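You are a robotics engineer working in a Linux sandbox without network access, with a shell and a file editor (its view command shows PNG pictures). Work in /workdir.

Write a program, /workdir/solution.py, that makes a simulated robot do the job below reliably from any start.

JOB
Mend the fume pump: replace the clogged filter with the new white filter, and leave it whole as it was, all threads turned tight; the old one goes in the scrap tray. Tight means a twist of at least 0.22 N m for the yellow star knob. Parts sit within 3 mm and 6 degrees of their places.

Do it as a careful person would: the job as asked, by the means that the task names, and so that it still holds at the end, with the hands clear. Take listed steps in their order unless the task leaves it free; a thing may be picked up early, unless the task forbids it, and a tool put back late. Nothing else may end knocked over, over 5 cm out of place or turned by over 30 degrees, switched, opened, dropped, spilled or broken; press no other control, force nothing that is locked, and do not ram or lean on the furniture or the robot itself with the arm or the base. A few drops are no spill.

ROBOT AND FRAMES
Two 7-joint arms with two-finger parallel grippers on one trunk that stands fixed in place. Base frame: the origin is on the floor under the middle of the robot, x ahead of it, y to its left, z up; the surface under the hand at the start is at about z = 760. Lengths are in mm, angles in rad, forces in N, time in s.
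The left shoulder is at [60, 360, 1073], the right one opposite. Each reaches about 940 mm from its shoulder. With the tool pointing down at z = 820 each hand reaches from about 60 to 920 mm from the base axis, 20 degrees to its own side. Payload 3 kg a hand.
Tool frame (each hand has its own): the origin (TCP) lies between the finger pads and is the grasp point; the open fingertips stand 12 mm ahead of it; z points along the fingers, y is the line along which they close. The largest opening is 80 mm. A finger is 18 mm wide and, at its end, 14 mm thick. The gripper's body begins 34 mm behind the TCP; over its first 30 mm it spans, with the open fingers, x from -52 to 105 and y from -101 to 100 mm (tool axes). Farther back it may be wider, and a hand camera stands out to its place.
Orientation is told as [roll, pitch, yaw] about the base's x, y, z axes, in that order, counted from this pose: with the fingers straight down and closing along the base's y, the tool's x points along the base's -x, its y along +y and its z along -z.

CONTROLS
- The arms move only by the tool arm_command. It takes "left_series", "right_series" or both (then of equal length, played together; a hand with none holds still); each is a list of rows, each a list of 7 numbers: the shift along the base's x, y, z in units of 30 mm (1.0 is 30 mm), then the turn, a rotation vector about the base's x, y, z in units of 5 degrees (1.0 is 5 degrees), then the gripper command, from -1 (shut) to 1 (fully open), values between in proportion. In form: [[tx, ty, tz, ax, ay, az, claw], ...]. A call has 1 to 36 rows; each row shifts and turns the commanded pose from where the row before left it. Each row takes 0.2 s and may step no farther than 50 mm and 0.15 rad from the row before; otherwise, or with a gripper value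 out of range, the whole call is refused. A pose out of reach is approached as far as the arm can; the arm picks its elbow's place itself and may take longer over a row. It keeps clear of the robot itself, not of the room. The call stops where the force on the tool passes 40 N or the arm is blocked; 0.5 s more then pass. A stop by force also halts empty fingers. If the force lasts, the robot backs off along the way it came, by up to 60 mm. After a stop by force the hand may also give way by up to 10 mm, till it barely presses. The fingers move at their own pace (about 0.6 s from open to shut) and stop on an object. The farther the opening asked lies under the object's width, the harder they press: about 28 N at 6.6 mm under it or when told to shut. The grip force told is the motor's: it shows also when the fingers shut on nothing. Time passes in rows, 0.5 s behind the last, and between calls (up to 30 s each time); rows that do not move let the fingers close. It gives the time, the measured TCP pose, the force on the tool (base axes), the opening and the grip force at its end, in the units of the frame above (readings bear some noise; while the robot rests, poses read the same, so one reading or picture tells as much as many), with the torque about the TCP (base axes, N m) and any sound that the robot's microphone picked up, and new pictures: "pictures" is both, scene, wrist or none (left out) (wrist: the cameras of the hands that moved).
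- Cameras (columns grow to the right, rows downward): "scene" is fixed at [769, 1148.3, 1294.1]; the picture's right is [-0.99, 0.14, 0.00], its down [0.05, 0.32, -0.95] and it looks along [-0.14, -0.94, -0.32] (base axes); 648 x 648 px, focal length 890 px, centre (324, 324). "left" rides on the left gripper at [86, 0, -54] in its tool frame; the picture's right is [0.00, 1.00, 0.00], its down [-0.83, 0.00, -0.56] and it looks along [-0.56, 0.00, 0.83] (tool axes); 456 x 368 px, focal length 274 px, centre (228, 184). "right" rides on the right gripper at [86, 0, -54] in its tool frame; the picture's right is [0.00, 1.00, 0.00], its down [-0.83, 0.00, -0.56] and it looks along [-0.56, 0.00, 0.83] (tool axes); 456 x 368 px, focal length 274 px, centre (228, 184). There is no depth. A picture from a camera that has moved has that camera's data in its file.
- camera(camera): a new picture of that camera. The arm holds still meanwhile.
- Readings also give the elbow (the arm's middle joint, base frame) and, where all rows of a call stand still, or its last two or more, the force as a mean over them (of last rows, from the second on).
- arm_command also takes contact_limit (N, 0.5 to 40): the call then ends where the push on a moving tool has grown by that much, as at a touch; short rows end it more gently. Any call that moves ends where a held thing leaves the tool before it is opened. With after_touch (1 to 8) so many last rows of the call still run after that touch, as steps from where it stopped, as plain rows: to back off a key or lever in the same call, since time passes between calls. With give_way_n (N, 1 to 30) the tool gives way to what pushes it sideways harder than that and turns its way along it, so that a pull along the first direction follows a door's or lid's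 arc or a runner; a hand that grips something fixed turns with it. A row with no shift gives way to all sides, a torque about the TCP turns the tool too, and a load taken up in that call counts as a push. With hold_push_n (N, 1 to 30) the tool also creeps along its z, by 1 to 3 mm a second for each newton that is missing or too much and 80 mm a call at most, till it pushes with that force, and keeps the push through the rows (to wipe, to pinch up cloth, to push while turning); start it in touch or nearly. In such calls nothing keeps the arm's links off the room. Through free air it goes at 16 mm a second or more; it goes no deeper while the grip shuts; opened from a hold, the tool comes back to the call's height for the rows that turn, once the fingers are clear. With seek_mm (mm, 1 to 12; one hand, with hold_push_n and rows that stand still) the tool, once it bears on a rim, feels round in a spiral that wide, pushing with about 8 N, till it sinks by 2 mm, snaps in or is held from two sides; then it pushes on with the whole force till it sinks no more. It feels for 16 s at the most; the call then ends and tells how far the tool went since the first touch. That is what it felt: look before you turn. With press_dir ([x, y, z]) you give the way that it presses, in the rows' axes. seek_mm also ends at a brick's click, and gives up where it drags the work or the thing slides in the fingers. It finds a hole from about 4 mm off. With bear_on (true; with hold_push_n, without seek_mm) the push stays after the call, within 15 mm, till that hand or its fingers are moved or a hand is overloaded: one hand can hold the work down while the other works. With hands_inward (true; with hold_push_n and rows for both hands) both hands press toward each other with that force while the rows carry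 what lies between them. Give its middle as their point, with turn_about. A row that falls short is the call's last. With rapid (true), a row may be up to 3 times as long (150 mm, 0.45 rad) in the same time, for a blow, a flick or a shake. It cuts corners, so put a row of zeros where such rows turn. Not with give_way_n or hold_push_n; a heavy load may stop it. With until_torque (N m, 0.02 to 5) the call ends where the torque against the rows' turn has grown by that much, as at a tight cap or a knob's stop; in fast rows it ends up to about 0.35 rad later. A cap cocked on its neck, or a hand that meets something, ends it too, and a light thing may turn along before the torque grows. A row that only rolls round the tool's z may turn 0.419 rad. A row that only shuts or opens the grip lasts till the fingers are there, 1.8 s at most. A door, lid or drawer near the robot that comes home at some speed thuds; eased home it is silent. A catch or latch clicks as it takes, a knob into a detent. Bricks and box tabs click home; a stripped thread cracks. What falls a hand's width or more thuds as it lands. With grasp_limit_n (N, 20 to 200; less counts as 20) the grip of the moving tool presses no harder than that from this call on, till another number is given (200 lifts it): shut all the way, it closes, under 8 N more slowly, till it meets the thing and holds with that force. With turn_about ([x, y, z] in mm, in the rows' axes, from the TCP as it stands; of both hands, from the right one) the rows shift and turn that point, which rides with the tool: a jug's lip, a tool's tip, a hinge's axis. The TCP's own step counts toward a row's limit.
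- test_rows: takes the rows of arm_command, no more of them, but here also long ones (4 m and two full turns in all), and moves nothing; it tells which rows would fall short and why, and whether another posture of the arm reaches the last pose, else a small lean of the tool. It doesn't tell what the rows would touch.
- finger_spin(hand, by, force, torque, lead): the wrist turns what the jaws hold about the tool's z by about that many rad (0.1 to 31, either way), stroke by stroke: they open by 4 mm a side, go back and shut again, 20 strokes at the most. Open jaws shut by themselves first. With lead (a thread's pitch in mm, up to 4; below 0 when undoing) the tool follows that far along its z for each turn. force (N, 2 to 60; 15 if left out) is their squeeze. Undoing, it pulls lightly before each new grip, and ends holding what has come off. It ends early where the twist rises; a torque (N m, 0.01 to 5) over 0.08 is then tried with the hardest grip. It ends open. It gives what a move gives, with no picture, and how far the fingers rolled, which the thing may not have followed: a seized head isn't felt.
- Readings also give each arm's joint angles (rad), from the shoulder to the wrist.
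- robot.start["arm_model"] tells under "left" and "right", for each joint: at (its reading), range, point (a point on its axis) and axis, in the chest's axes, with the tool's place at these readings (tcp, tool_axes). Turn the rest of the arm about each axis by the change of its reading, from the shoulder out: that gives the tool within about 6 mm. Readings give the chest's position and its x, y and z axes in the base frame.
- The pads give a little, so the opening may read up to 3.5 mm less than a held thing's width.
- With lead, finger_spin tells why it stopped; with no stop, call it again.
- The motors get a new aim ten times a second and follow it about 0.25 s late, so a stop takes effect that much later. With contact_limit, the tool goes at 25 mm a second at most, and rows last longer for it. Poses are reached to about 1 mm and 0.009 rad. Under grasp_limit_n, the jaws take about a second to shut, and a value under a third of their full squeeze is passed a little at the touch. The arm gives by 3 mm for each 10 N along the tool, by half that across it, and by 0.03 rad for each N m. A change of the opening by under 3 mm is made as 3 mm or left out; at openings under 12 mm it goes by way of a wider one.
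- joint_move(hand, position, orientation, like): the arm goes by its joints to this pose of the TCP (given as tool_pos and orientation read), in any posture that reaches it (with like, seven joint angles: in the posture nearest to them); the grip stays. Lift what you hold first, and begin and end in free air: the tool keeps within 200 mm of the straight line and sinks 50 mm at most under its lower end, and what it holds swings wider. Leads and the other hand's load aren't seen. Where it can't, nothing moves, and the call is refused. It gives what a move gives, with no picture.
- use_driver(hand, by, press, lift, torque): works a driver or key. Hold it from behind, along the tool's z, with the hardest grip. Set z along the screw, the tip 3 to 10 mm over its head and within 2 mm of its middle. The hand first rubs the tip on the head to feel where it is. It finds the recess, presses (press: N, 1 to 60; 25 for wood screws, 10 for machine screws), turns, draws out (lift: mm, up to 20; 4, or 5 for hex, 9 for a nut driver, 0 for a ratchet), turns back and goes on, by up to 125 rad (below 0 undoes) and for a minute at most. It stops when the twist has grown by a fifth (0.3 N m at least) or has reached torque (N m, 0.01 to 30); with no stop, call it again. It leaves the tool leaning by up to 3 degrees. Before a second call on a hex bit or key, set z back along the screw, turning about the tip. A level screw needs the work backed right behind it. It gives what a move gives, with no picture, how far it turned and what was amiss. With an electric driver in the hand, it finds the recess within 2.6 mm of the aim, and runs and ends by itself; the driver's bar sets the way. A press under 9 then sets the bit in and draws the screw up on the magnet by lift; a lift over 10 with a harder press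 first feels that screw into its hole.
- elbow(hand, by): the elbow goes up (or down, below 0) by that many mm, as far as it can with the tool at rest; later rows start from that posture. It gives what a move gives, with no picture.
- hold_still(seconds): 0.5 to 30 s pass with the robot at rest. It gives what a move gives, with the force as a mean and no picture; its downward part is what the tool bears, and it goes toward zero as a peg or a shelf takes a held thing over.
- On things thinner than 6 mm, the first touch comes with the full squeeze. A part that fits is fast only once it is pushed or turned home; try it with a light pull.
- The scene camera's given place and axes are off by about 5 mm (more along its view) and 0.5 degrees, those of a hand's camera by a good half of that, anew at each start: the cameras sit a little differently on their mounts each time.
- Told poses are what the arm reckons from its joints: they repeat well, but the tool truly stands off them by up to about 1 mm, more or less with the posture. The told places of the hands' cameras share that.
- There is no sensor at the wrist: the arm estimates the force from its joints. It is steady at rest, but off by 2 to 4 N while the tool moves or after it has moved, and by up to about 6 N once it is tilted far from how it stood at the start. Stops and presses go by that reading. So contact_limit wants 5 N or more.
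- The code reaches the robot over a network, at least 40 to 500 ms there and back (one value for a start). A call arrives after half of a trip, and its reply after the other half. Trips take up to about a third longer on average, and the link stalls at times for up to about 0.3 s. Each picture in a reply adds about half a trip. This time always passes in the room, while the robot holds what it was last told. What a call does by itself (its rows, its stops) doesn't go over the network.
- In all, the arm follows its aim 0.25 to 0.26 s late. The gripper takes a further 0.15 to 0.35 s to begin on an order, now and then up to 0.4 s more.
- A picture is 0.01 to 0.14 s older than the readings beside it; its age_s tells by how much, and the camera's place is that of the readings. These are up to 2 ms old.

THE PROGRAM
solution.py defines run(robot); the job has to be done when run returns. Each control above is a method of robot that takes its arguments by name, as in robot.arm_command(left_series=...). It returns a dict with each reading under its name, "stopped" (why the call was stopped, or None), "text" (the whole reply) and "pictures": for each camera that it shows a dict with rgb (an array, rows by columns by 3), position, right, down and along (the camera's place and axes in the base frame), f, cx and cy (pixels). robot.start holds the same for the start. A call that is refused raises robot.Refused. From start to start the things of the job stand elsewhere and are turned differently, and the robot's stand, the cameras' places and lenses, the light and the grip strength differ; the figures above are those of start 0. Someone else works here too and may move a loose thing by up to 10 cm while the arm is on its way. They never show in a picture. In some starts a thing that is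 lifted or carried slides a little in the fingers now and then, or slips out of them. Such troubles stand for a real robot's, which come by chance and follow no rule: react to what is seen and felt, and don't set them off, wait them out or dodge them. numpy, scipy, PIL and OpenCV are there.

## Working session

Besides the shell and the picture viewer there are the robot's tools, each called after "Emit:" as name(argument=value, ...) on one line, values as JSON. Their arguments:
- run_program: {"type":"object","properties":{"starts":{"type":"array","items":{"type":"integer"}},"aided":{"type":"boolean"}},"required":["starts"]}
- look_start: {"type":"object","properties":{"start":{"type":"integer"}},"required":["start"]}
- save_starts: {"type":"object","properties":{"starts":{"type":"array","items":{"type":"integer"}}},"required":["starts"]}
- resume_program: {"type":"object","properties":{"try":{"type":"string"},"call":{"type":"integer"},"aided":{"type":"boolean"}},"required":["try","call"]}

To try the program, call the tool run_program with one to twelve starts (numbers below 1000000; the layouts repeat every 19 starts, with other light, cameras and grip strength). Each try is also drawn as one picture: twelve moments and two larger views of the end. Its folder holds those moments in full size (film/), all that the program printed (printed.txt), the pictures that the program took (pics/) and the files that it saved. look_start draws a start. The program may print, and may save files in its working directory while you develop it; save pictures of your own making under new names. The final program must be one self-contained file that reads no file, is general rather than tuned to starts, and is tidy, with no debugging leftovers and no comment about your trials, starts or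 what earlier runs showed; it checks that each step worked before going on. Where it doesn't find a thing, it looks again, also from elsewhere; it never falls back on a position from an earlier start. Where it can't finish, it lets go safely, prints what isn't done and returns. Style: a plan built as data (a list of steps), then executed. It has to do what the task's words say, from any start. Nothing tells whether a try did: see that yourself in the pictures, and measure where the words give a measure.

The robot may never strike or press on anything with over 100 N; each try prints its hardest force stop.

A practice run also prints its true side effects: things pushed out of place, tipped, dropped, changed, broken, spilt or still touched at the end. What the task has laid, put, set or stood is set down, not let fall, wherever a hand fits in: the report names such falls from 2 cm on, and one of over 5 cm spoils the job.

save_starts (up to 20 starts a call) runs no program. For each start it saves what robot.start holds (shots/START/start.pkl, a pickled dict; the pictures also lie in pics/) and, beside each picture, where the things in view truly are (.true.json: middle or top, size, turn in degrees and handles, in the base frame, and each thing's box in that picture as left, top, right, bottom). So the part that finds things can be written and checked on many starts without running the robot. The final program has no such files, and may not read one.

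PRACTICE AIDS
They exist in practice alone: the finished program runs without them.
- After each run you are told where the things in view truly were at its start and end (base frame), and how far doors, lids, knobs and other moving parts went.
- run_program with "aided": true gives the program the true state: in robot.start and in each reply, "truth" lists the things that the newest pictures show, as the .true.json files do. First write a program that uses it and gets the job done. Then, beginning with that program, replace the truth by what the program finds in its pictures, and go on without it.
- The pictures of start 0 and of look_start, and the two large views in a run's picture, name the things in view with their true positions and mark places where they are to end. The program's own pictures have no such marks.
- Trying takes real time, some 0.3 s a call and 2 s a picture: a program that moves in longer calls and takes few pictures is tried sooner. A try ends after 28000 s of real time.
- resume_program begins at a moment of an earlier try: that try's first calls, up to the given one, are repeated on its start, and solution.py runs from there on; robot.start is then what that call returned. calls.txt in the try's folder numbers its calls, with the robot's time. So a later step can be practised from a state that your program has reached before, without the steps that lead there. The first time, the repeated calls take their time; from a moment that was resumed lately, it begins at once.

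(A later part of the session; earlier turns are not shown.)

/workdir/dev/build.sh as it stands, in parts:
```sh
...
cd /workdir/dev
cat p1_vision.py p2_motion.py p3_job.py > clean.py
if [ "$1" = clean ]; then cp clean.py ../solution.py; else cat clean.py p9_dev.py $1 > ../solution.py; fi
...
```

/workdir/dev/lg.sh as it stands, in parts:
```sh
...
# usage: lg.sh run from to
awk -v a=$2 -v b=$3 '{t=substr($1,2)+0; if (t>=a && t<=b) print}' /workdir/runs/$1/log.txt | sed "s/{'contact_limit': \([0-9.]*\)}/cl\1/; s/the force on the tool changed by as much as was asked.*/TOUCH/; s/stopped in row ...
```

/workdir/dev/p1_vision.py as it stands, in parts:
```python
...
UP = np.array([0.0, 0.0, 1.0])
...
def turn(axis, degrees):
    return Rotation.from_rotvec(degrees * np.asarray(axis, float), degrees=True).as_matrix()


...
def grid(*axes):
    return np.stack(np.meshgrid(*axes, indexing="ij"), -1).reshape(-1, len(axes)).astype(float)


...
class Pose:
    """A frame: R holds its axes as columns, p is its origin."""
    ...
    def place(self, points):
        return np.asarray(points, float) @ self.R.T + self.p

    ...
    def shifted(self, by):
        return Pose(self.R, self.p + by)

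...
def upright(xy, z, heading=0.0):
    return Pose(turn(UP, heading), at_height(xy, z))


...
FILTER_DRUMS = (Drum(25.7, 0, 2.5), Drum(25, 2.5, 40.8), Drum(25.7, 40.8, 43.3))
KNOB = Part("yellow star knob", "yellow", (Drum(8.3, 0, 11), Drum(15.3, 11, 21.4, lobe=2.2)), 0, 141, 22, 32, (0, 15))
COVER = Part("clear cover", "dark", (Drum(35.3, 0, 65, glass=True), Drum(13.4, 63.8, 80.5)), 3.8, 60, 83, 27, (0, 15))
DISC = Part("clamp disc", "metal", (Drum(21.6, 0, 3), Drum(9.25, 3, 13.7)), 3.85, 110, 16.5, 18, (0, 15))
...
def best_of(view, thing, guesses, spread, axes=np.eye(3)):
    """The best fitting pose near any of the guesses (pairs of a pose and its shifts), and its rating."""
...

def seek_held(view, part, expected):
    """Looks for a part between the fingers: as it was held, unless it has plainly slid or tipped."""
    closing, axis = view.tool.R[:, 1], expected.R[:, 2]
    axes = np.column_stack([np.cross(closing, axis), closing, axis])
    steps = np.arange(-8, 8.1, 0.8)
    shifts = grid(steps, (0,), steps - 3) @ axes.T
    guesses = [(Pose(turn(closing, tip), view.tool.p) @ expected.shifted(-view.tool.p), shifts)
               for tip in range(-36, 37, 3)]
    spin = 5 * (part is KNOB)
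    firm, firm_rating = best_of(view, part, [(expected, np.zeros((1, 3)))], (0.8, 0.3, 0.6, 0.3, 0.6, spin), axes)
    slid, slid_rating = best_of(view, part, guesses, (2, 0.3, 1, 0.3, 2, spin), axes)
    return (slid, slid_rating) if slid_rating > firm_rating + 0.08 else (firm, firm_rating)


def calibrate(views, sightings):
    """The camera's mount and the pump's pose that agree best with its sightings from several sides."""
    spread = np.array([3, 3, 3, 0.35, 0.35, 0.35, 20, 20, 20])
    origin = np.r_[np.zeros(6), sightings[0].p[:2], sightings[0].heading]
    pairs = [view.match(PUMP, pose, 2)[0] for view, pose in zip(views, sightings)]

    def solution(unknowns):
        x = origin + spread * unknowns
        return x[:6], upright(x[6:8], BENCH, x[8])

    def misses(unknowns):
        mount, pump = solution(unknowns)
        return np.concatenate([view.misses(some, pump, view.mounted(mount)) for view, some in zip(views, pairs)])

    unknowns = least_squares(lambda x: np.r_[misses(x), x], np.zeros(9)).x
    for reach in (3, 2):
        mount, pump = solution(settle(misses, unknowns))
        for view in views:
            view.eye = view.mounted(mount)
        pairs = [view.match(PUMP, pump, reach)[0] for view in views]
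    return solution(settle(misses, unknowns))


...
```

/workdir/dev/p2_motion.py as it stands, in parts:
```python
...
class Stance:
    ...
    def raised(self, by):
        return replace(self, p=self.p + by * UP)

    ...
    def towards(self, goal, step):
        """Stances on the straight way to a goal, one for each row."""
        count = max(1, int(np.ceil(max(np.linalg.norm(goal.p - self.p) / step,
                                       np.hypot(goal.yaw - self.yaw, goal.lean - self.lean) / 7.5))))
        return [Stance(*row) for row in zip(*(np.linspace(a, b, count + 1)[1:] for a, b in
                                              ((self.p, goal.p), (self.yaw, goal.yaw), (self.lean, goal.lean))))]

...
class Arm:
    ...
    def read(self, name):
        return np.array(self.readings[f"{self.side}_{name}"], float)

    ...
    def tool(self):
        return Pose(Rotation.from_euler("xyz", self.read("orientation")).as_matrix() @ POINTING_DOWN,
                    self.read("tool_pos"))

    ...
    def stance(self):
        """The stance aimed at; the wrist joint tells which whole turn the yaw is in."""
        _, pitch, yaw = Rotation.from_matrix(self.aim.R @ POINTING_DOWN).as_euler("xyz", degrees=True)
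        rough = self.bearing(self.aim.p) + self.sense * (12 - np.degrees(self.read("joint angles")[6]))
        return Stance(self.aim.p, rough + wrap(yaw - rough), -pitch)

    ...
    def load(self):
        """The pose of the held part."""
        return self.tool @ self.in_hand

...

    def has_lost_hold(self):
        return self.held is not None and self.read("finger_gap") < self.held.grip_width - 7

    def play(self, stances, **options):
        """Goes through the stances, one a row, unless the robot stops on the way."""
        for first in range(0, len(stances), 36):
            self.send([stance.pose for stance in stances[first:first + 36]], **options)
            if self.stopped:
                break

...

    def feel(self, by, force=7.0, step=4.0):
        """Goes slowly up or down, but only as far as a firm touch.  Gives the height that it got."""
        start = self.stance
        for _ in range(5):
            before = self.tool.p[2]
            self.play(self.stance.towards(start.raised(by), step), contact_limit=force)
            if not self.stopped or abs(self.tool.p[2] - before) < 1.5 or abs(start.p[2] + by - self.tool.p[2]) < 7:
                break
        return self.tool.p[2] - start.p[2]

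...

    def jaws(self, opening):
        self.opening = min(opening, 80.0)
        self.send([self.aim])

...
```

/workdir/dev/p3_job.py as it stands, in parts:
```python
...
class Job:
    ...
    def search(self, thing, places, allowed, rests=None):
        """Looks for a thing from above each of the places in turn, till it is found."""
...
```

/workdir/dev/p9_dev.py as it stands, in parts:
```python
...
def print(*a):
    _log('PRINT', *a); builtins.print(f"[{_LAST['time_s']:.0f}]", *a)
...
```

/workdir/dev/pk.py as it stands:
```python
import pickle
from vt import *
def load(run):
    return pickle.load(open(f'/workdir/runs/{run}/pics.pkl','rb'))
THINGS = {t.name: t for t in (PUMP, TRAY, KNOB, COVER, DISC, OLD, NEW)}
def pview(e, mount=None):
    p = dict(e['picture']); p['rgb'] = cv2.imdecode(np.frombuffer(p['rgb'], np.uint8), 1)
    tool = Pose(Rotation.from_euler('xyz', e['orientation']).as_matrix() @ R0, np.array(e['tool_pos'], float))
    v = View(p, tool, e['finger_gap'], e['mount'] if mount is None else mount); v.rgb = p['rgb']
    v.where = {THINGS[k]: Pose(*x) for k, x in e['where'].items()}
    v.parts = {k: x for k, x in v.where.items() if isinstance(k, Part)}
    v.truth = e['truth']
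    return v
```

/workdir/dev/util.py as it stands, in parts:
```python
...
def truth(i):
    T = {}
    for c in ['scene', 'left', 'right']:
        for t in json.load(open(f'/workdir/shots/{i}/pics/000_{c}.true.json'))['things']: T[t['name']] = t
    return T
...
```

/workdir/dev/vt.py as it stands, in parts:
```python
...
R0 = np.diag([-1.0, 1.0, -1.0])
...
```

```bash
cd /workdir/runs; for s in 19 1 12; do sed 's/, /,/g; s/  */ /g; s/stopped in row/row/; s/(right hand): the//; s/grew by the amou.*//' 011_start$s/log.txt | cut -c1-140; done
```

```text
[5.3] grip p=[735.4 19.8 917.6] yaw=-30.0 meas [ 0. -0.1 -29.8] F=[2.3 1.5 0.8] Tz=-0.03 gap=31.1 
 true [735.0,20.0,912.0] -90.0 0 [735.0,57.0,836.0] -90.0 0
== trial {'give_way_n': 2} 23
[8.8] undo p=[735.3 19.8 918.1] yaw=170.1 meas [ -0.1 0. 170.1] F=[1.1 1.2 1.3] Tz=-0.04 gap=31.1 
[14.1] grip p=[735. 19.4 917.8] yaw=230.1 meas [ 0.2 -0.2 -129.8] F=[ 3.1 -0.2 0.8] Tz=0.04 gap=31.1 
[18.2] stroke p=[735.4 19.5 917.2] yaw=-12.0 meas [ 0.2 -0.4 -12. ] F=[-1.3 -1.6 2.1] Tz=-0.22 gap=31.1 row 13  torque 
[19.3] stroke p=[735.3 19.5 917.2] yaw=-28.4 meas [ 0.5 0.2 -28.4] F=[-0.6 -2.4 2.9] Tz=0.45 gap=31.1 
 true [735.0,20.0,912.0] -148.0 0 [735.0,57.0,836.0] -90.0 0
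[20.6] step p=[735.2 19.2 917.2] yaw=-31.4 meas [ 0.3 0.3 -31.5] F=[ 1.4 -0.5 0.2] Tz=0.45 gap=31.1 
[21.7] step p=[734.8 19.2 917.1] yaw=-34.4 meas [ 0.1 0.2 -34.2] F=[-4.6 -5.4 2.3] Tz=0.61 gap=31.1 
[22.8] step p=[734.9 19.3 917.1] yaw=-37.4 meas [ 0. 0.2 -37.1] F=[-3.1 -3.6 0.7] Tz=0.8 gap=31.1 
[23.9] step p=[734.7 19.5 917.1] yaw=-40.4 meas [ -0.1 0.2 -40.1] F=[-4.8 -5.4 1.7] Tz=0.67 gap=31.3 
 true [734.0,20.0,912.0] -158.0 0 [735.0,57.0,836.0] -92.0 0
[25.8] open p=[734.5 19.5 917. ] yaw=-40.4 meas [ -0.1 0.2 -40.1] F=[ 0.7 -1.5 1.3] Tz=-0.08 gap=48.3 
== trial {} 23
[32.4] undo p=[732.8 19.9 918.6] yaw=169.5 meas [ -0.1 0.1 169.5] F=[-5.2 -3.4 1.5] Tz=0.0 gap=30.7 
[38.8] grip p=[734.7 20.2 919. ] yaw=229.5 meas [ 0.4 0.1 -130.8] F=[ 0.8 0.9 -0.1] Tz=-0.08 gap=30.7 
[41.0] stroke p=[734.5 18.5 919. ] yaw=119.2 meas [ 0.3 0. 119.2] F=[ 2. 1.1 -0.5] Tz=-0.17 gap=30.7 row 7  torque 
[43.8] stroke p=[735.5 18.2 918.5] yaw=-30.0 meas [ 0.2 0. -29.5] F=[ 5.4 -0.4 0.1] Tz=0.27 gap=33.4 
 true [738.0,17.0,912.0] 162.0 0 [757.0,48.0,836.0] -121.0 0
[45.1] step p=[734.3 18.4 918.5] yaw=-33.0 meas [ 0.3 0. -31.6] F=[ 3.6 -1.1 0.5] Tz=0.55 gap=33.4 
[46.2] step p=[733.4 19.5 918.6] yaw=-36.0 meas [ 0.2 0.1 -34.6] F=[-6.1 -0.9 3.1] Tz=0.76 gap=33.6 
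[47.3] step p=[733.8 20.2 918.4] yaw=-39.0 meas [ 0.1 0.2 -37.6] F=[-1.2 -0.5 -0.1] Tz=0.7 gap=34.0 
[48.4] step p=[733.7 20.5 918.4] yaw=-42.0 meas [ 0.1 0.1 -40.6] F=[-0.7 3.4 0.7] Tz=0.71 gap=34.2 
 true [737.0,17.0,912.0] 157.0 0 [759.0,47.0,836.0] -125.0 0
[50.3] open p=[733.8 20.4 918.4] yaw=-42.0 meas [ 0.1 0. -40.8] F=[ 1.2 -0.3 0.8] Tz=-0.08 gap=48.3 
== trial {'give_way_n': 3} 7.5
[56.8] undo p=[740.8 5.2 918.9] yaw=122.8 meas [ 0.2 0.3 122.8] F=[-0.6 -8.2 0.9] Tz=0.2 gap=0.0 row 7  held thing left the tool; the comma
[62.5] grip p=[742.2 9.2 923.9] yaw=183.1 meas [ -0.3 0. -176.9] F=[9.2 1.3 3.9] Tz=0.02 gap=0.0 
[71.2] stroke p=[744.1 -14.3 920.3] yaw=-30.5 meas [ 0.2 -0.4 -30.5] F=[ 1.2 -0.2 -0.2] Tz=-0.09 gap=0.0 
 true [724.0,10.0,912.0] 154.0 0 [747.0,39.0,836.0] -129.0 0
[72.6] step p=[744.2 -14.1 919.4] yaw=-33.5 meas [ 0. 0.1 -33.4] F=[ 2.1 -0.8 -1.1] Tz=0.0 gap=0.0 
[73.7] step p=[744.4 -14.2 920.4] yaw=-36.5 meas [ 0. 0. -36.5] F=[ 0.4 -1.9 0.6] Tz=0.01 gap=0.0 
[74.8] step p=[744.6 -14.6 920.4] yaw=-39.5 meas [ 0. 0. -39.2] F=[ 1.7 -1. 0.3] Tz=-0.05 gap=0.0 
[75.8] step p=[744.6 -14.5 920.4] yaw=-42.5 meas [ 0. 0. -42.2] F=[0.3 1.3 0.1] Tz=-0.02 gap=0.0 
 true [724.0,10.0,912.0] 154.0 0 [747.0,39.0,836.0] -129.0 0
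[77.4] open p=[744.6 -14.6 920.4] yaw=-42.5 meas [ 0. 0.1 -42.2] F=[0.3 1.2 0. ] Tz=0.0 gap=48.3 
== trial {} 7.5
[83.9] undo p=[753.4 -7.8 921.9] yaw=170.8 meas [ 0.2 0.5 170.8] F=[-0.1 0.5 0.4] Tz=-0.02 gap=0.0 
[89.2] grip p=[752.7 -5.5 922.4] yaw=230.8 meas [ 0. 0.2 -129.4] F=[0.2 4.7 1.3] Tz=-0.13 gap=0.0 
[97.4] stroke p=[752.7 -7.2 922.2] yaw=-30.0 meas [ -0.3 0.1 -30.6] F=[-0.5 -0.2 -0.9] Tz=-0.01 gap=0.0 
 true [721.0,-10.0,912.0] 135.0 0 [752.0,10.0,836.0] -148.0 0
[98.8] step p=[753.1 -7.6 922.3] yaw=-33.0 meas [ -0.3 0.1 -33.4] F=[ 1.1 -0.8 0.3] Tz=-0.07 gap=0.0 
[99.8] step p=[753.4 -8. 922.4] yaw=-36.0 meas [ -0.3 0.1 -36.6] F=[0.8 0.9 1.5] Tz=0.01 gap=0.0 
[100.9] step p=[753.6 -6.9 922. ] yaw=-39.0 meas [ -0.3 0.2 -39.7] F=[1.9 2. 0.9] Tz=0.07 gap=0.0 
[102.0] step p=[753.7 -6.9 922.2] yaw=-42.0 meas [ -0.3 0.1 -42.4] F=[0. 0.5 1. ] Tz=-0.01 gap=0.0 
 true [721.0,-10.0,912.0] 135.0 0 [752.0,10.0,836.0] -148.0 0
[103.7] open p=[755.3 -5.7 925. ] yaw=-42.0 meas [ 0.2 -0.1 -42.3] F=[9.8 4.4 3.8] Tz=0.05 gap=46.8 
== trial {'give_way_n': 2} 23
[110.4] undo p=[753.2 -7.6 921.6] yaw=169.5 meas [ 0.1 0.6 169.5] F=[ 0.6 2.6 -0.4] Tz=-0.04 gap=0.0 
[115.5] grip p=[752.9 -7.6 921.6] yaw=229.5 meas [ 0.2 -0.3 -130.6] F=[ 0.8 -0.7 2.4] Tz=0.02 gap=0.0 
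[119.4] stroke p=[753.8 -7.3 920.8] yaw=-30.7 meas [ 0.5 -0.2 -30.7] F=[2.3 0.5 2. ] Tz=-0.08 gap=0.0 
 true [712.0,-22.0,912.0] 119.0 0 [747.0,-11.0,836.0] -164.0 0
[120.8] step p=[753.5 -6.3 920.7] yaw=-33.7 meas [ -0.2 0. -33. ] F=[1. 0.5 1.9] Tz=-0.08 gap=0.0 
[121.8] step p=[753.6 -6.4 920.6] yaw=-36.7 meas [ -0.2 0. -36.1] F=[ 0.8 -1.4 0.5] Tz=-0.13 gap=0.0 
[122.9] step p=[753.8 -6.6 920.6] yaw=-39.7 meas [ -0.2 0. -39.3] F=[ 1.1 -0.4 -0.4] Tz=-0.07 gap=0.0 
[124.0] step p=[753.9 -6.8 920.6] yaw=-42.7 meas [ -0.2 0. -42. ] F=[ 1.3 -1. 0.2] Tz=-0.04 gap=0.0 
 true [712.0,-22.0,912.0] 119.0 0 [747.0,-11.0,836.0] -164.0 0
[125.7] open p=[754.5 -3.7 923.5] yaw=-42.7 meas [ 0.2 0. -42. ] F=[9.7 8.3 3.4] Tz=-0.19 gap=46.0 
[5.2] grip p=[635.7 19.7 918.1] yaw=-30.0 meas [ 0. -0.2 -30. ] F=[2.5 0.1 1.2] Tz=-0.06 gap=30.8 
 true [635.0,20.0,912.0] -90.0 0 [635.0,57.0,836.0] -90.0 0
== trial {'give_way_n': 2} 23
[8.9] undo p=[633.6 20.6 918.7] yaw=170.2 meas [ 0. -0.2 170.2] F=[ 0.1 -3.6 0.6] Tz=0.08 gap=30.8 
[14.5] grip p=[634.8 20. 918.9] yaw=230.2 meas [ 0.1 0.1 -129.9] F=[ 2.4 -1.2 1.5] Tz=0.06 gap=30.8 
[18.6] stroke p=[634.3 20.1 917.7] yaw=-11.2 meas [ -0.1 0. -11.2] F=[4.1 1.6 1.4] Tz=-0.27 gap=30.8 row 13  torque 
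[19.8] stroke p=[634.2 20.1 917.7] yaw=-28.3 meas [ -0.1 0.1 -28.3] F=[-0.4 -1.8 4. ] Tz=0.71 gap=30.8 
 true [635.0,19.0,912.0] -148.0 0 [635.0,56.0,836.0] -90.0 0
[21.2] step p=[633.7 19.7 917.7] yaw=-31.3 meas [ -0.2 0.1 -31.2] F=[-5. -2.3 2.1] Tz=0.76 gap=30.8 
[22.3] step p=[633.7 19.7 917.7] yaw=-34.3 meas [ -0.2 0.1 -33.8] F=[-2.8 -2. 2.4] Tz=0.81 gap=30.8 
[23.5] step p=[633.7 19.8 917.7] yaw=-37.3 meas [ -0.2 0.1 -36.9] F=[-1.6 -2.5 1.5] Tz=0.83 gap=30.8 
[24.6] step p=[633.8 19.8 917.7] yaw=-40.3 meas [ -0.2 0.1 -39.8] F=[-2.4 -1.7 2.2] Tz=0.93 gap=30.8 
 true [634.0,19.0,912.0] -159.0 0 [635.0,56.0,836.0] -91.0 0
[26.9] open p=[633.9 19.7 917.7] yaw=-40.3 meas [ -0.2 0.1 -39.9] F=[ 1.4 -0.9 1.6] Tz=0.02 gap=47.9 
== trial {} 23
[34.0] undo p=[633.2 19.6 918.5] yaw=169.1 meas [ -0.4 0.1 169.1] F=[ 1.8 -1.7 2. ] Tz=-0.05 gap=30.8 
[39.6] grip p=[633.8 19.1 917.5] yaw=229.1 meas [ -0.1 -0.2 -130.8] F=[ 1.7 -1.3 0.4] Tz=0.02 gap=31.1 
[41.7] stroke p=[633.7 19.6 917.2] yaw=132.6 meas [ -0.1 -0.3 132.6] F=[ 1.3 -0.9 -0.1] Tz=0.23 gap=31.1 row 7  torque 
 true [634.0,19.0,912.0] -108.0 0 [635.0,56.0,836.0] -91.0 0
[43.1] step p=[633.5 19.8 917.2] yaw=129.6 meas [ -0.1 -0.2 129.9] F=[-0.5 -3. 2.6] Tz=0.26 gap=31.1 
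[44.3] step p=[633.5 19.8 917.2] yaw=126.6 meas [ -0.1 -0.2 126.9] F=[-0.2 -1.1 2.6] Tz=0.34 gap=31.1 
[45.4] step p=[633.5 19.8 917.2] yaw=123.6 meas [ -0.1 -0.1 123.8] F=[ 0. -0.6 1.9] Tz=0.31 gap=31.1 
[46.5] step p=[633.6 19.8 917.2] yaw=120.6 meas [ -0.1 -0.1 121.1] F=[1.4 3.1 1.5] Tz=0.39 gap=31.1 
 true [634.0,19.0,912.0] -119.0 0 [635.0,56.0,836.0] -91.0 0
[48.0] open p=[633.5 19.8 917.2] yaw=120.6 meas [ -0.1 -0.1 120.5] F=[0.3 1.2 1.1] Tz=0.12 gap=47.9 
== trial {'give_way_n': 3} 7.5
[56.3] undo p=[633.9 19.4 917.7] yaw=169.9 meas [ -0.1 -0.2 169.9] F=[-0.1 -0.4 -3.4] Tz=-0.1 gap=31.1 
[61.6] grip p=[634. 19.2 918.7] yaw=229.9 meas [ -0.1 0.1 -130.1] F=[-0.4 -0.9 0.4] Tz=0.11 gap=30.8 
[67.7] stroke p=[633.9 19.4 917.9] yaw=51.5 meas [ 0. 0.3 51.5] F=[-1.7 1.7 1.3] Tz=-0.08 gap=30.8 row 26  torque 
[71.2] stroke p=[634.5 18.4 918.2] yaw=-28.7 meas [ 0.8 0.1 -28.7] F=[-1.6 -4.2 3.1] Tz=0.44 gap=35.3 
 true [632.0,20.0,912.0] -179.0 0 [641.0,55.0,836.0] -104.0 0
[72.7] step p=[634.6 18.1 918.1] yaw=-31.7 meas [ 0.3 0.3 -31.8] F=[ 0.3 -1.5 2.3] Tz=0.37 gap=35.3 
[73.8] step p=[634.5 17.9 918.1] yaw=-34.7 meas [ 0.2 -0.1 -35. ] F=[ 0.5 -2.4 1.3] Tz=0.41 gap=35.3 
[74.9] step p=[634.5 17.9 918.1] yaw=-37.7 meas [ 0.2 -0.2 -38.1] F=[-0.9 -2.3 0.5] Tz=0.3 gap=35.0 
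[76.0] step p=[634.4 17.7 918. ] yaw=-40.7 meas [ 0.1 0. -41.1] F=[-1.8 -6. 1.5] Tz=0.37 gap=34.7 
 true [632.0,20.0,912.0] -180.0 0 [641.0,55.0,836.0] -104.0 0
[78.5] open p=[634.3 17.8 918. ] yaw=-40.7 meas [ 0. 0. -41.6] F=[-0.6 0.2 0.9] Tz=0.03 gap=47.6 
== trial {} 7.5
[85.3] undo p=[631.6 18.2 919. ] yaw=169.3 meas [ 0.1 0.4 169.3] F=[-6. -6.8 -0.9] Tz=0.14 gap=31.1 
[91.3] grip p=[634.5 18.3 919.7] yaw=229.3 meas [ 0.2 -0.4 -130.7] F=[ 3.8 -2.3 0.5] Tz=0.14 gap=30.8 
[94.4] stroke p=[633.8 16.9 919.4] yaw=176.9 meas [ 0.3 -0.3 176.9] F=[-0.6 -2.2 -1.4] Tz=0.0 gap=30.8 row 9  torque 
[100.5] stroke p=[634. 11.9 921.6] yaw=52.7 meas [ 0.5 0.1 52.7] F=[-1.3 -3.4 0.1] Tz=-0.1 gap=0.0 row 19  force on the tool passed its limi
[103.6] stroke p=[629.8 16.1 923.4] yaw=16.5 meas [ 0.2 -0.1 16.5] F=[-4.5 -0.7 3.3] Tz=0.0 gap=0.0 row 8  torque 
[105.9] stroke p=[629. 21. 925.2] yaw=-30.0 meas [ 0.2 0.1 -29.7] F=[-4.1 7.7 2.8] Tz=0.15 gap=0.0 
 true [659.0,28.0,914.0] -170.0 2 [662.0,65.0,837.0] -99.0 2
[107.3] step p=[628.5 20.9 925.1] yaw=-33.0 meas [ 0.4 0.2 -32.7] F=[-4.2 8.1 4.4] Tz=0.21 gap=0.0 
[108.5] step p=[629. 21.1 925.3] yaw=-36.0 meas [ 0.5 0.2 -35.9] F=[-5.2 7.3 5.1] Tz=0.17 gap=0.0 
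[109.6] step p=[628.8 21.4 925.2] yaw=-39.0 meas [ 0.4 -0.2 -38.8] F=[-4.4 7.7 4.6] Tz=0.1 gap=0.0 
[110.7] step p=[628.6 20.2 925.4] yaw=-42.0 meas [ 0.2 0. -41.7] F=[-5.5 6.9 4.6] Tz=0.1 gap=0.0 
 true [661.0,27.0,914.0] -169.0 3 [662.0,64.0,838.0] -98.0 3
[113.2] open p=[623.8 21.7 924.1] yaw=-41.5 meas [ 0. 0. -41.5] F=[-5.1 -2. -0.9] Tz=0.14 gap=47.3 
== trial {'give_way_n': 2} 23
[119.9] undo p=[627.3 7. 924.9] yaw=170.2 meas [ -0.1 -0.1 170.2] F=[-2.8 -4.4 2.1] Tz=0.06 gap=0.0 
[130.4] grip p=[627.2 8.5 925.3] yaw=230.1 meas [ 1. -0.3 -130.1] F=[ 0. -0.7 -0.7] Tz=-0.14 gap=0.0 
[135.5] stroke p=[627.8 8.2 925.8] yaw=-30.6 meas [ -0.6 1. -30.6] F=[-1.2 -1.3 1.9] Tz=0.08 gap=0.0 
 true [653.0,28.0,912.0] -167.0 0 [657.0,65.0,836.0] -97.0 0
[137.1] step p=[627.2 8.6 926.3] yaw=-33.6 meas [ 0. -0.2 -33.5] F=[ 0.1 -1.5 2.4] Tz=0.0 gap=0.0 
[138.2] step p=[627.3 8.4 926.4] yaw=-36.6 meas [ -0.1 -0.2 -36.2] F=[-0.2 -0.7 2.4] Tz=0.01 gap=0.0 
[139.3] step p=[627.4 8.1 926.3] yaw=-39.6 meas [ -0.1 -0.2 -39.5] F=[-1. 0. 2.6] Tz=0.02 gap=0.0 
[140.4] step p=[627.4 8.2 926.3] yaw=-42.6 meas [ -0.1 -0.2 -42.3] F=[-0.2 -0.8 2.5] Tz=0.02 gap=0.0 
 true [653.0,28.0,912.0] -167.0 0 [657.0,65.0,836.0] -97.0 0
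[142.1] open p=[628.2 4.5 925.7] yaw=-42.6 meas [ -0.2 -0.2 -42.9] F=[-2.3 -7.6 2.4] Tz=-0.13 gap=46.2 
[5.9] grip p=[736.1 -80.5 918.7] yaw=-30.0 meas [ 0.1 0. -30.1] F=[-2.6 -3.1 -0.1] Tz=0.05 gap=30.7 
 true [735.0,-80.0,912.0] -90.0 0 [735.0,-43.0,836.0] -90.0 0
== trial {'give_way_n': 2} 23
[9.7] undo p=[733.5 -79.6 919.4] yaw=170.4 meas [ 0.1 -0.2 170.4] F=[-4.8 -3.4 -1.8] Tz=0.0 gap=30.7 
[16.2] grip p=[735.4 -79.2 919.7] yaw=230.4 meas [ 0.2 0.2 -129.9] F=[ 0.4 -1.3 -0.7] Tz=0.06 gap=30.9 
[20.6] stroke p=[733.2 -79.9 918.8] yaw=-15.6 meas [ 0.3 0.3 -15.6] F=[-2. 0. 1.9] Tz=-0.31 gap=30.9 row 13  torque 
[21.8] stroke p=[733.2 -79.7 918.8] yaw=-28.5 meas [ 0.3 0.1 -28.5] F=[2.9 0.2 2.4] Tz=0.54 gap=30.9 
 true [735.0,-80.0,912.0] -148.0 0 [735.0,-43.0,836.0] -90.0 0
[23.3] step p=[732.9 -79.7 918.6] yaw=-31.5 meas [ 0.4 0. -31.7] F=[ 1.5 -2.3 0.2] Tz=0.66 gap=30.9 
[24.5] step p=[732.6 -79.6 918.6] yaw=-34.5 meas [ 0.4 0. -34.3] F=[-2.4 -2.4 0.9] Tz=0.52 gap=30.9 
[25.6] step p=[732.7 -79.6 918.6] yaw=-37.5 meas [ 0.2 0. -37.4] F=[-4.5 -2. 0.8] Tz=0.67 gap=30.9 
[26.8] step p=[732.8 -79.4 918.5] yaw=-40.5 meas [ 0.1 0. -40.3] F=[ 3.5 1.4 -0.6] Tz=0.74 gap=30.9 
 true [734.0,-80.0,912.0] -159.0 0 [735.0,-43.0,836.0] -92.0 0
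[29.0] open p=[732.6 -79.5 918.4] yaw=-40.5 meas [ 0. 0. -40.8] F=[2. 1. 0.1] Tz=0.0 gap=47.9 
== trial {} 23
[36.3] undo p=[732.3 -80.5 919.7] yaw=168.8 meas [ 0. 0. 168.8] F=[ 1.1 -2.1 -0.5] Tz=-0.22 gap=30.9 
[42.0] grip p=[733.3 -80.2 919.8] yaw=228.8 meas [ 0.3 -0.1 -131.2] F=[ 1.4 -1.1 1. ] Tz=0.03 gap=30.9 
[44.4] stroke p=[733.1 -81.1 919.4] yaw=105.8 meas [ 0.3 -0.1 105.8] F=[-2.4 -0.3 1.7] Tz=-0.24 gap=30.9 row 8  torque 
[47.5] stroke p=[733.3 -82.2 918.2] yaw=-30.0 meas [ 0. -0.1 -29.1] F=[-0.6 -1. 1.6] Tz=0.34 gap=30.9 
 true [736.0,-84.0,912.0] 153.0 0 [759.0,-54.0,836.0] -128.0 0
[49.1] step p=[732.1 -79.8 918.4] yaw=-33.0 meas [ -0.1 0. -31.4] F=[-0.6 0.3 -1.2] Tz=0.42 gap=30.9 
[50.3] step p=[732.9 -79.6 918.3] yaw=-36.0 meas [ -0.1 0.2 -34.4] F=[ 3.3 4.4 -4.5] Tz=0.34 gap=31.1 
[51.5] step p=[733.1 -80.1 918.3] yaw=-39.0 meas [ -0.1 -0.1 -37.6] F=[ 0.4 3.9 -0.7] Tz=0.88 gap=31.3 
[52.8] step p=[732.7 -80.1 918.2] yaw=-42.0 meas [ -0.1 -0.1 -40.3] F=[-3.3 1.4 1.7] Tz=0.79 gap=31.3 
 true [735.0,-82.0,912.0] 142.0 0 [762.0,-57.0,836.0] -138.0 0
[54.4] open p=[734. -80.8 919.8] yaw=-42.0 meas [ 0. -0.1 -41.6] F=[ 0.1 -0.3 1. ] Tz=-0.03 gap=48.1 
== trial {'give_way_n': 3} 7.5
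[61.6] undo p=[735.2 -81.3 919.6] yaw=170.6 meas [ 0.8 -1.2 170.6] F=[-0.8 -2.4 -0.3] Tz=-0.13 gap=30.9 
[67.4] grip p=[735.1 -80.3 920.1] yaw=230.6 meas [ -0.1 0.1 -129.8] F=[-1.5 1.8 0.7] Tz=-0.05 gap=30.9 
[72.2] stroke p=[735.2 -81.6 919.8] yaw=151.5 meas [ -0.1 0.1 151.5] F=[ 1.2 -0.3 -0.5] Tz=-0.06 gap=30.9 row 13  torque 
[76.1] stroke p=[734.7 -80.2 919.4] yaw=71.7 meas [ 0.1 0. 71.7] F=[0.5 0.3 1.2] Tz=0.44 gap=30.9 row 14  torque 
 true [736.0,-79.0,912.0] 133.0 0 [768.0,-61.0,836.0] -151.0 0
[77.7] step p=[734.5 -80. 919.3] yaw=68.7 meas [ 0. 0.1 69.4] F=[-3.3 -1.3 7.1] Tz=1.01 gap=31.1 
[78.8] step p=[734.4 -79.9 919.3] yaw=65.7 meas [ 0. 0.1 67.1] F=[-2. 0.4 -0.2] Tz=0.96 gap=31.3 
[80.2] step p=[735.7 -80.2 919.2] yaw=62.7 meas [ 0. 0.1 63.3] F=[-0.8 3.1 1.6] Tz=0.81 gap=31.5 
[81.4] step p=[735.8 -80.3 919.2] yaw=59.7 meas [ 0. 0.2 60.4] F=[3.6 0.5 0.6] Tz=0.42 gap=31.7 
 true [737.0,-79.0,912.0] 125.0 0 [771.0,-64.0,836.0] -157.0 0
[83.2] open p=[735.2 -80.4 919.3] yaw=59.7 meas [-0.1 0.1 59.2] F=[ 3.1 -1.3 -0.4] Tz=-0.04 gap=47.9 
== trial {} 7.5
[90.8] undo p=[737.3 -79. 919.9] yaw=169.9 meas [ -0.1 0.2 169.9] F=[ 1.3 0.5 -0.8] Tz=-0.07 gap=31.1 
[96.5] grip p=[736.3 -78.7 920.5] yaw=229.9 meas [ -0.1 0.1 -130.6] F=[ 0.8 -1.1 -1.4] Tz=0.09 gap=30.9 
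[101.7] stroke p=[736.1 -79.2 920.1] yaw=106.9 meas [ 0.1 0. 106.9] F=[-3.8 -2.4 2. ] Tz=-0.22 gap=30.9 row 18  torque 
[107.8] stroke p=[736.7 -79. 919.7] yaw=-30.0 meas [ 0.1 0. -28.7] F=[-1. 1.9 1.2] Tz=0.76 gap=32.3 
 true [739.0,-80.0,912.0] 98.0 0 [776.0,-83.0,836.0] 177.0 0
[110.1] step p=[736.9 -79.1 919.8] yaw=-33.0 meas [ 0.2 -0.1 -31.7] F=[ 3.5 0.2 -0.4] Tz=0.23 gap=32.1 
[111.3] step p=[735.9 -79.1 919.7] yaw=-36.0 meas [ 0.2 -0.1 -34.6] F=[ 6.8 0.4 -1.5] Tz=0.14 gap=32.1 
[112.4] step p=[735.8 -78.4 920. ] yaw=-39.0 meas [ 0.2 -0.2 -37.4] F=[-1.9 -2.4 0.2] Tz=0.31 gap=31.9 
[113.6] step p=[736.6 -79.3 919.8] yaw=-42.0 meas [ 0.2 -0.1 -40.6] F=[-0.6 -1.6 0.1] Tz=0.55 gap=32.1 
 true [739.0,-81.0,912.0] 85.0 0 [775.0,-90.0,836.0] 165.0 0
[115.9] open p=[736.1 -79.3 919.8] yaw=-42.0 meas [ 0. 0.1 -41.5] F=[ 0.7 -1. 1.2] Tz=0.05 gap=48.1 
== trial {'give_way_n': 2} 23
[123.3] undo p=[739.4 -79.6 920.3] yaw=170.8 meas [ -0.3 0.4 170.8] F=[ 2.5 2.7 -0.6] Tz=-0.13 gap=31.1 
[129.1] grip p=[737.7 -78.9 922.7] yaw=230.8 meas [ 0.2 -0.2 -129.2] F=[-5.3 1.6 -0.6] Tz=-0.03 gap=30.7 
[131.5] stroke p=[737.7 -78.9 922.5] yaw=139.4 meas [ 0.6 -0.4 139.4] F=[ 0.3 -0.2 1.4] Tz=-0.06 gap=30.7 row 6  torque 
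[132.7] stroke p=[737.8 -79. 922.5] yaw=139.6 meas [ 0.5 -0.3 139.6] F=[2. 0.3 1.8] Tz=0.09 gap=30.7 row 2  torque 
[134.0] stroke p=[737.8 -79. 922.5] yaw=136.2 meas [ 0.5 -0.2 136.2] F=[ 0.9 -0.8 0.7] Tz=-0.06 gap=30.7 row 3  torque 
[135.2] stroke p=[737.7 -79. 922.5] yaw=136.0 meas [ 0.4 -0.1 136. ] F=[ 3. -3. 0.9] Tz=-0.12 gap=30.7 row 2  torque 
[138.7] stroke p=[737.7 -74.7 923.1] yaw=-29.3 meas [ -1.4 -0.5 -29.3] F=[-0.1 0.3 2. ] Tz=0.3 gap=35.3 
 true [740.0,-76.0,912.0] 64.0 0 [770.0,-97.0,836.0] 146.0 0
[140.3] step p=[737.7 -74.7 923. ] yaw=-32.3 meas [ -0.4 0.1 -32.2] F=[ 1.6 -0.2 1.7] Tz=0.27 gap=35.1 
[141.4] step p=[737.7 -74.6 923. ] yaw=-35.3 meas [ -0.4 0.2 -35.4] F=[3.6 1.5 0.4] Tz=0.21 gap=34.6 
[142.6] step p=[737.8 -74.6 923. ] yaw=-38.3 meas [ -0.3 0.2 -38.6] F=[1.6 0.7 2. ] Tz=0.06 gap=34.2 
[143.8] step p=[737.4 -74. 923. ] yaw=-41.3 meas [ -0.2 0.2 -41.5] F=[3.6 2.1 0. ] Tz=0.02 gap=33.8 
 true [740.0,-76.0,912.0] 64.0 0 [770.0,-97.0,836.0] 146.0 0
[146.0] open p=[737.4 -74. 923.1] yaw=-41.3 meas [ -0.2 0.2 -41.8] F=[ 2.4 -0.2 -0.1] Tz=-0.08 gap=47.9 
```

```bash
cd /workdir/runs; cut -c1-250 011_start3/log.txt | awk '{print}' | head -120
```

```text
every row is in reach
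right 0 (585, 20) 810 [.........]
right 0 (585, 20) 925 [.........]
right 0 (785, 20) 810 [         ]
right 0 (785, 20) 925 [         ]
right 0 (785, -80) 810 [.........]
right 0 (785, -80) 925 [.........]
right 0 (615, 265) 810 [         ]
right 0 (615, 265) 925 [         ]
right 0 (815, 265) 810 [         ]
right 0 (815, 265) 925 [         ]
right 0 (490, -100) 810 [.........]
right 0 (490, -100) 925 [.........]
right 0 (600, -430) 810 [.........]
right 0 (600, -430) 925 [.........]
right 0 (850, -300) 810 [         ]
right 0 (850, -300) 925 [         ]
right 15 (585, 20) 810 [.........]
right 15 (585, 20) 925 [.........]
right 15 (785, 20) 810 [ ....    ]
right 15 (785, 20) 925 [ ....    ]
right 15 (785, -80) 810 [......   ]
right 15 (785, -80) 925 [......   ]
right 15 (615, 265) 810 [  ..     ]
right 15 (615, 265) 925 [  ..     ]
right 15 (815, 265) 810 [         ]
right 15 (815, 265) 925 [         ]
right 15 (490, -100) 810 [.........]
right 15 (490, -100) 925 [.........]
right 15 (600, -430) 810 [.........]
right 15 (600, -430) 925 [.........]
right 15 (850, -300) 810 [......   ]
right 15 (850, -300) 925 [......   ]
right 30 (585, 20) 810 [.........]
right 30 (585, 20) 925 [.........]
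right 30 (785, 20) 810 [.....    ]
right 30 (785, 20) 925 [.....    ]
right 30 (785, -80) 810 [......   ]
right 30 (785, -80) 925 [......   ]
right 30 (615, 265) 810 [ ....    ]
right 30 (615, 265) 925 [ ....    ]
right 30 (815, 265) 810 [         ]
right 30 (815, 265) 925 [         ]
right 30 (490, -100) 810 [.........]
right 30 (490, -100) 925 [.........]
right 30 (600, -430) 810 [.........]
right 30 (600, -430) 925 [.........]
right 30 (850, -300) 810 [......   ]
right 30 (850, -300) 925 [......   ]
left 0 (585, 20) 810 [.........]
left 0 (585, 20) 925 [.........]
left 0 (785, 20) 810 [         ]
left 0 (785, 20) 925 [         ]
left 0 (785, -80) 810 [         ]
left 0 (785, -80) 925 [         ]
left 0 (615, 265) 810 [.........]
left 0 (615, 265) 925 [.........]
left 0 (815, 265) 810 [.........]
left 0 (815, 265) 925 [.........]
left 0 (490, -100) 810 [.........]
left 0 (490, -100) 925 [.........]
left 15 (585, 20) 810 [.........]
left 15 (585, 20) 925 [.........]
left 15 (785, 20) 810 [.....    ]
left 15 (785, 20) 925 [.....    ]
left 15 (785, -80) 810 [         ]
left 15 (785, -80) 925 [         ]
left 15 (615, 265) 810 [.........]
left 15 (615, 265) 925 [.........]
left 15 (815, 265) 810 [.......  ]
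left 15 (815, 265) 925 [.......  ]
left 15 (490, -100) 810 [.........]
left 15 (490, -100) 925 [.........]
left 30 (585, 20) 810 [.........]
left 30 (585, 20) 925 [.........]
left 30 (785, 20) 810 [......   ]
left 30 (785, 20) 925 [......   ]
left 30 (785, -80) 810 [ ....    ]
left 30 (785, -80) 925 [ ....    ]
left 30 (615, 265) 810 [.........]
left 30 (615, 265) 925 [.........]
left 30 (815, 265) 810 [......   ]
left 30 (815, 265) 925 [......   ]
left 30 (490, -100) 810 [.........]
left 30 (490, -100) 925 [.........]
```

```bash
cd /workdir/dev; grep -c X ../runs/011_start3/log.txt; python3 - <<'EOF'
s = open('p2_motion.py').read()
i, j = s.index("    def has_lost_hold("), s.index("    def play(")
s = s[:i] + '''    def has_lost_hold(self):
        return self.held is not None and (self.read("finger_gap") < self.held.grip_width - 7
                                          or "left the tool" in (self.stopped or ""))

''' + s[j:]
i, j = s.index("    def feel("), s.index("    def jaws(")
s = s[:i] + '''    def feel(self, z, beyond=0.0, force=7.0, step=4.0):
        """Goes slowly to height z and so far beyond it, but only up to a firm touch.  Tells whether it got to z."""
        sense = np.sign(z - self.aim.p[2])
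        for _ in range(5):
            start, before = self.stance, self.tool.p[2]
            self.play(start.towards(start.raised(z + sense * beyond - start.p[2]), step), contact_limit=force)
            if sense * (z - self.tool.p[2]) < 2.5:
                return True
            if sense * (self.tool.p[2] - before) < 1.5:
                break
        return False

    def twist(self, by, start=None, **options):
        """Turns about the upright through the tool point.  Gives the angle that it got round."""
        start = start or self.stance
        start, rate = (replace(start, lean=0.0), 23) if abs(start.lean) < 1.5 else (start, 7.5)
        angles = np.linspace(0, by, 1 + int(np.ceil(abs(by) / rate)))
        self.play([replace(start, yaw=start.yaw + angle) for angle in angles], **options)
        return self.stance.yaw - start.yaw

''' + s[j:]
open('p2_motion.py','w').write(s)

s = open('p1_vision.py').read()
s = s.replace("0, 141, 22, 32, (0, 15))", "0, 141, 17, 32, (0, 15))").replace("3.8, 60, 83, 27, (0, 15))", "3.8, 60, 81, 27, (0, 15))")
i, j = s.index("def seek_held("), s.index("def calibrate(")
s = s[:i] + '''def seek_held(view, part, expected):
    """Looks for a part between the fingers.  It may have slid down; it has tipped only if that is plain to see."""
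    closing, axis = view.tool.R[:, 1], expected.R[:, 2]
    axes = np.column_stack([np.cross(closing, axis), closing, axis])
    spin, drops = 5 * (part is KNOB), np.arange(-14, 2.1, 0.8)
    level = best_of(view, part, [(expected, drops[:, None] * axis)], (0.5, 0.3, 1, 0.2, 0.3, spin), axes)
    shifts = grid(np.arange(-8, 8.1, 0.8), (0,), drops) @ axes.T
    guesses = [(Pose(turn(closing, tip), view.tool.p) @ expected.shifted(-view.tool.p), shifts)
               for tip in range(-36, 37, 3)]
    tipped = best_of(view, part, guesses, (2, 0.3, 1, 0.3, 2, spin), axes)
    return tipped if tipped[1] > level[1] + 0.08 else level


''' + s[j:]
open('p1_vision.py','w').write(s)
EOF
cat > t13.py <<'EOF'
from pk import *
import re
for run in ('008_start19', '008_start22'):
    P = load(run); log = open(f'/workdir/runs/{run}/log.txt').read().split('\n')
    for k, line in enumerate(log):
        m = re.search(r'seek_held ([a-z ]+) \[', line)
        if not m: continue
        i = int(re.search(r'pic (\d+)', log[k-1]).group(1)); v = pview(P[i]); part = THINGS[m.group(1)]
        exp = v.where[part]
        if part is KNOB: exp = upright(v.tool.p + 0*UP, v.tool.p[2] - 22, exp.heading); exp = Pose(v.tool.R @ R0 @ turn(UP, exp.heading - np.degrees(P[i]['orientation'][2])), v.tool.place((0,0,22)))
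        pose, r = seek_held(v, part, exp); t = v.truth[part.name]
        print(run, i, part.name, pose.place(part.height/2*UP) - t['centre'], f"tilt {pose.tilt:.1f} / {t['tilt']} r={r:.2f}")
EOF
OMP_NUM_THREADS=1 python3 t13.py
```

```text
0
008_start19 12 yellow star knob [ 1.91  0.76 -1.68] tilt 0.5 / 1 r=0.85
008_start19 15 clear cover [ 0.84  0.67 -0.67] tilt 0.0 / 0 r=0.81
008_start19 18 clamp disc [ 0.84  1.07 -1.7 ] tilt 0.5 / 0 r=0.78
008_start19 27 clogged filter [ 0.34  0.82 -1.15] tilt 0.7 / 1 r=0.69
008_start19 30 white filter [ 0.85  0.14 -0.56] tilt 0.2 / 0 r=0.57
008_start19 33 clamp disc [ 0.59  0.15 -0.62] tilt 0.3 / 0 r=0.78
008_start19 36 clear cover [ 0.16 -0.04 -0.53] tilt 0.2 / 0 r=0.78
008_start19 39 yellow star knob [ 1.79  0.9  -1.84] tilt 2.2 / 0 r=0.80
008_start19 40 yellow star knob [ 0.17 -0.18 -0.36] tilt 0.3 / 0 r=0.76
008_start19 41 yellow star knob [ 0.01 -0.45 -0.18] tilt 2.9 / 3 r=0.80
008_start19 42 yellow star knob [-0.39  0.53  0.67] tilt 2.6 / 3 r=0.85
008_start22 10 yellow star knob [ 0.07  0.53 -1.57] tilt 0.3 / 0 r=0.87
008_start22 13 clear cover [-0.79  0.88 -1.22] tilt 0.2 / 0 r=0.79
008_start22 16 clamp disc [ 0.17  1.11 -1.19] tilt 0.1 / 0 r=0.74
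```

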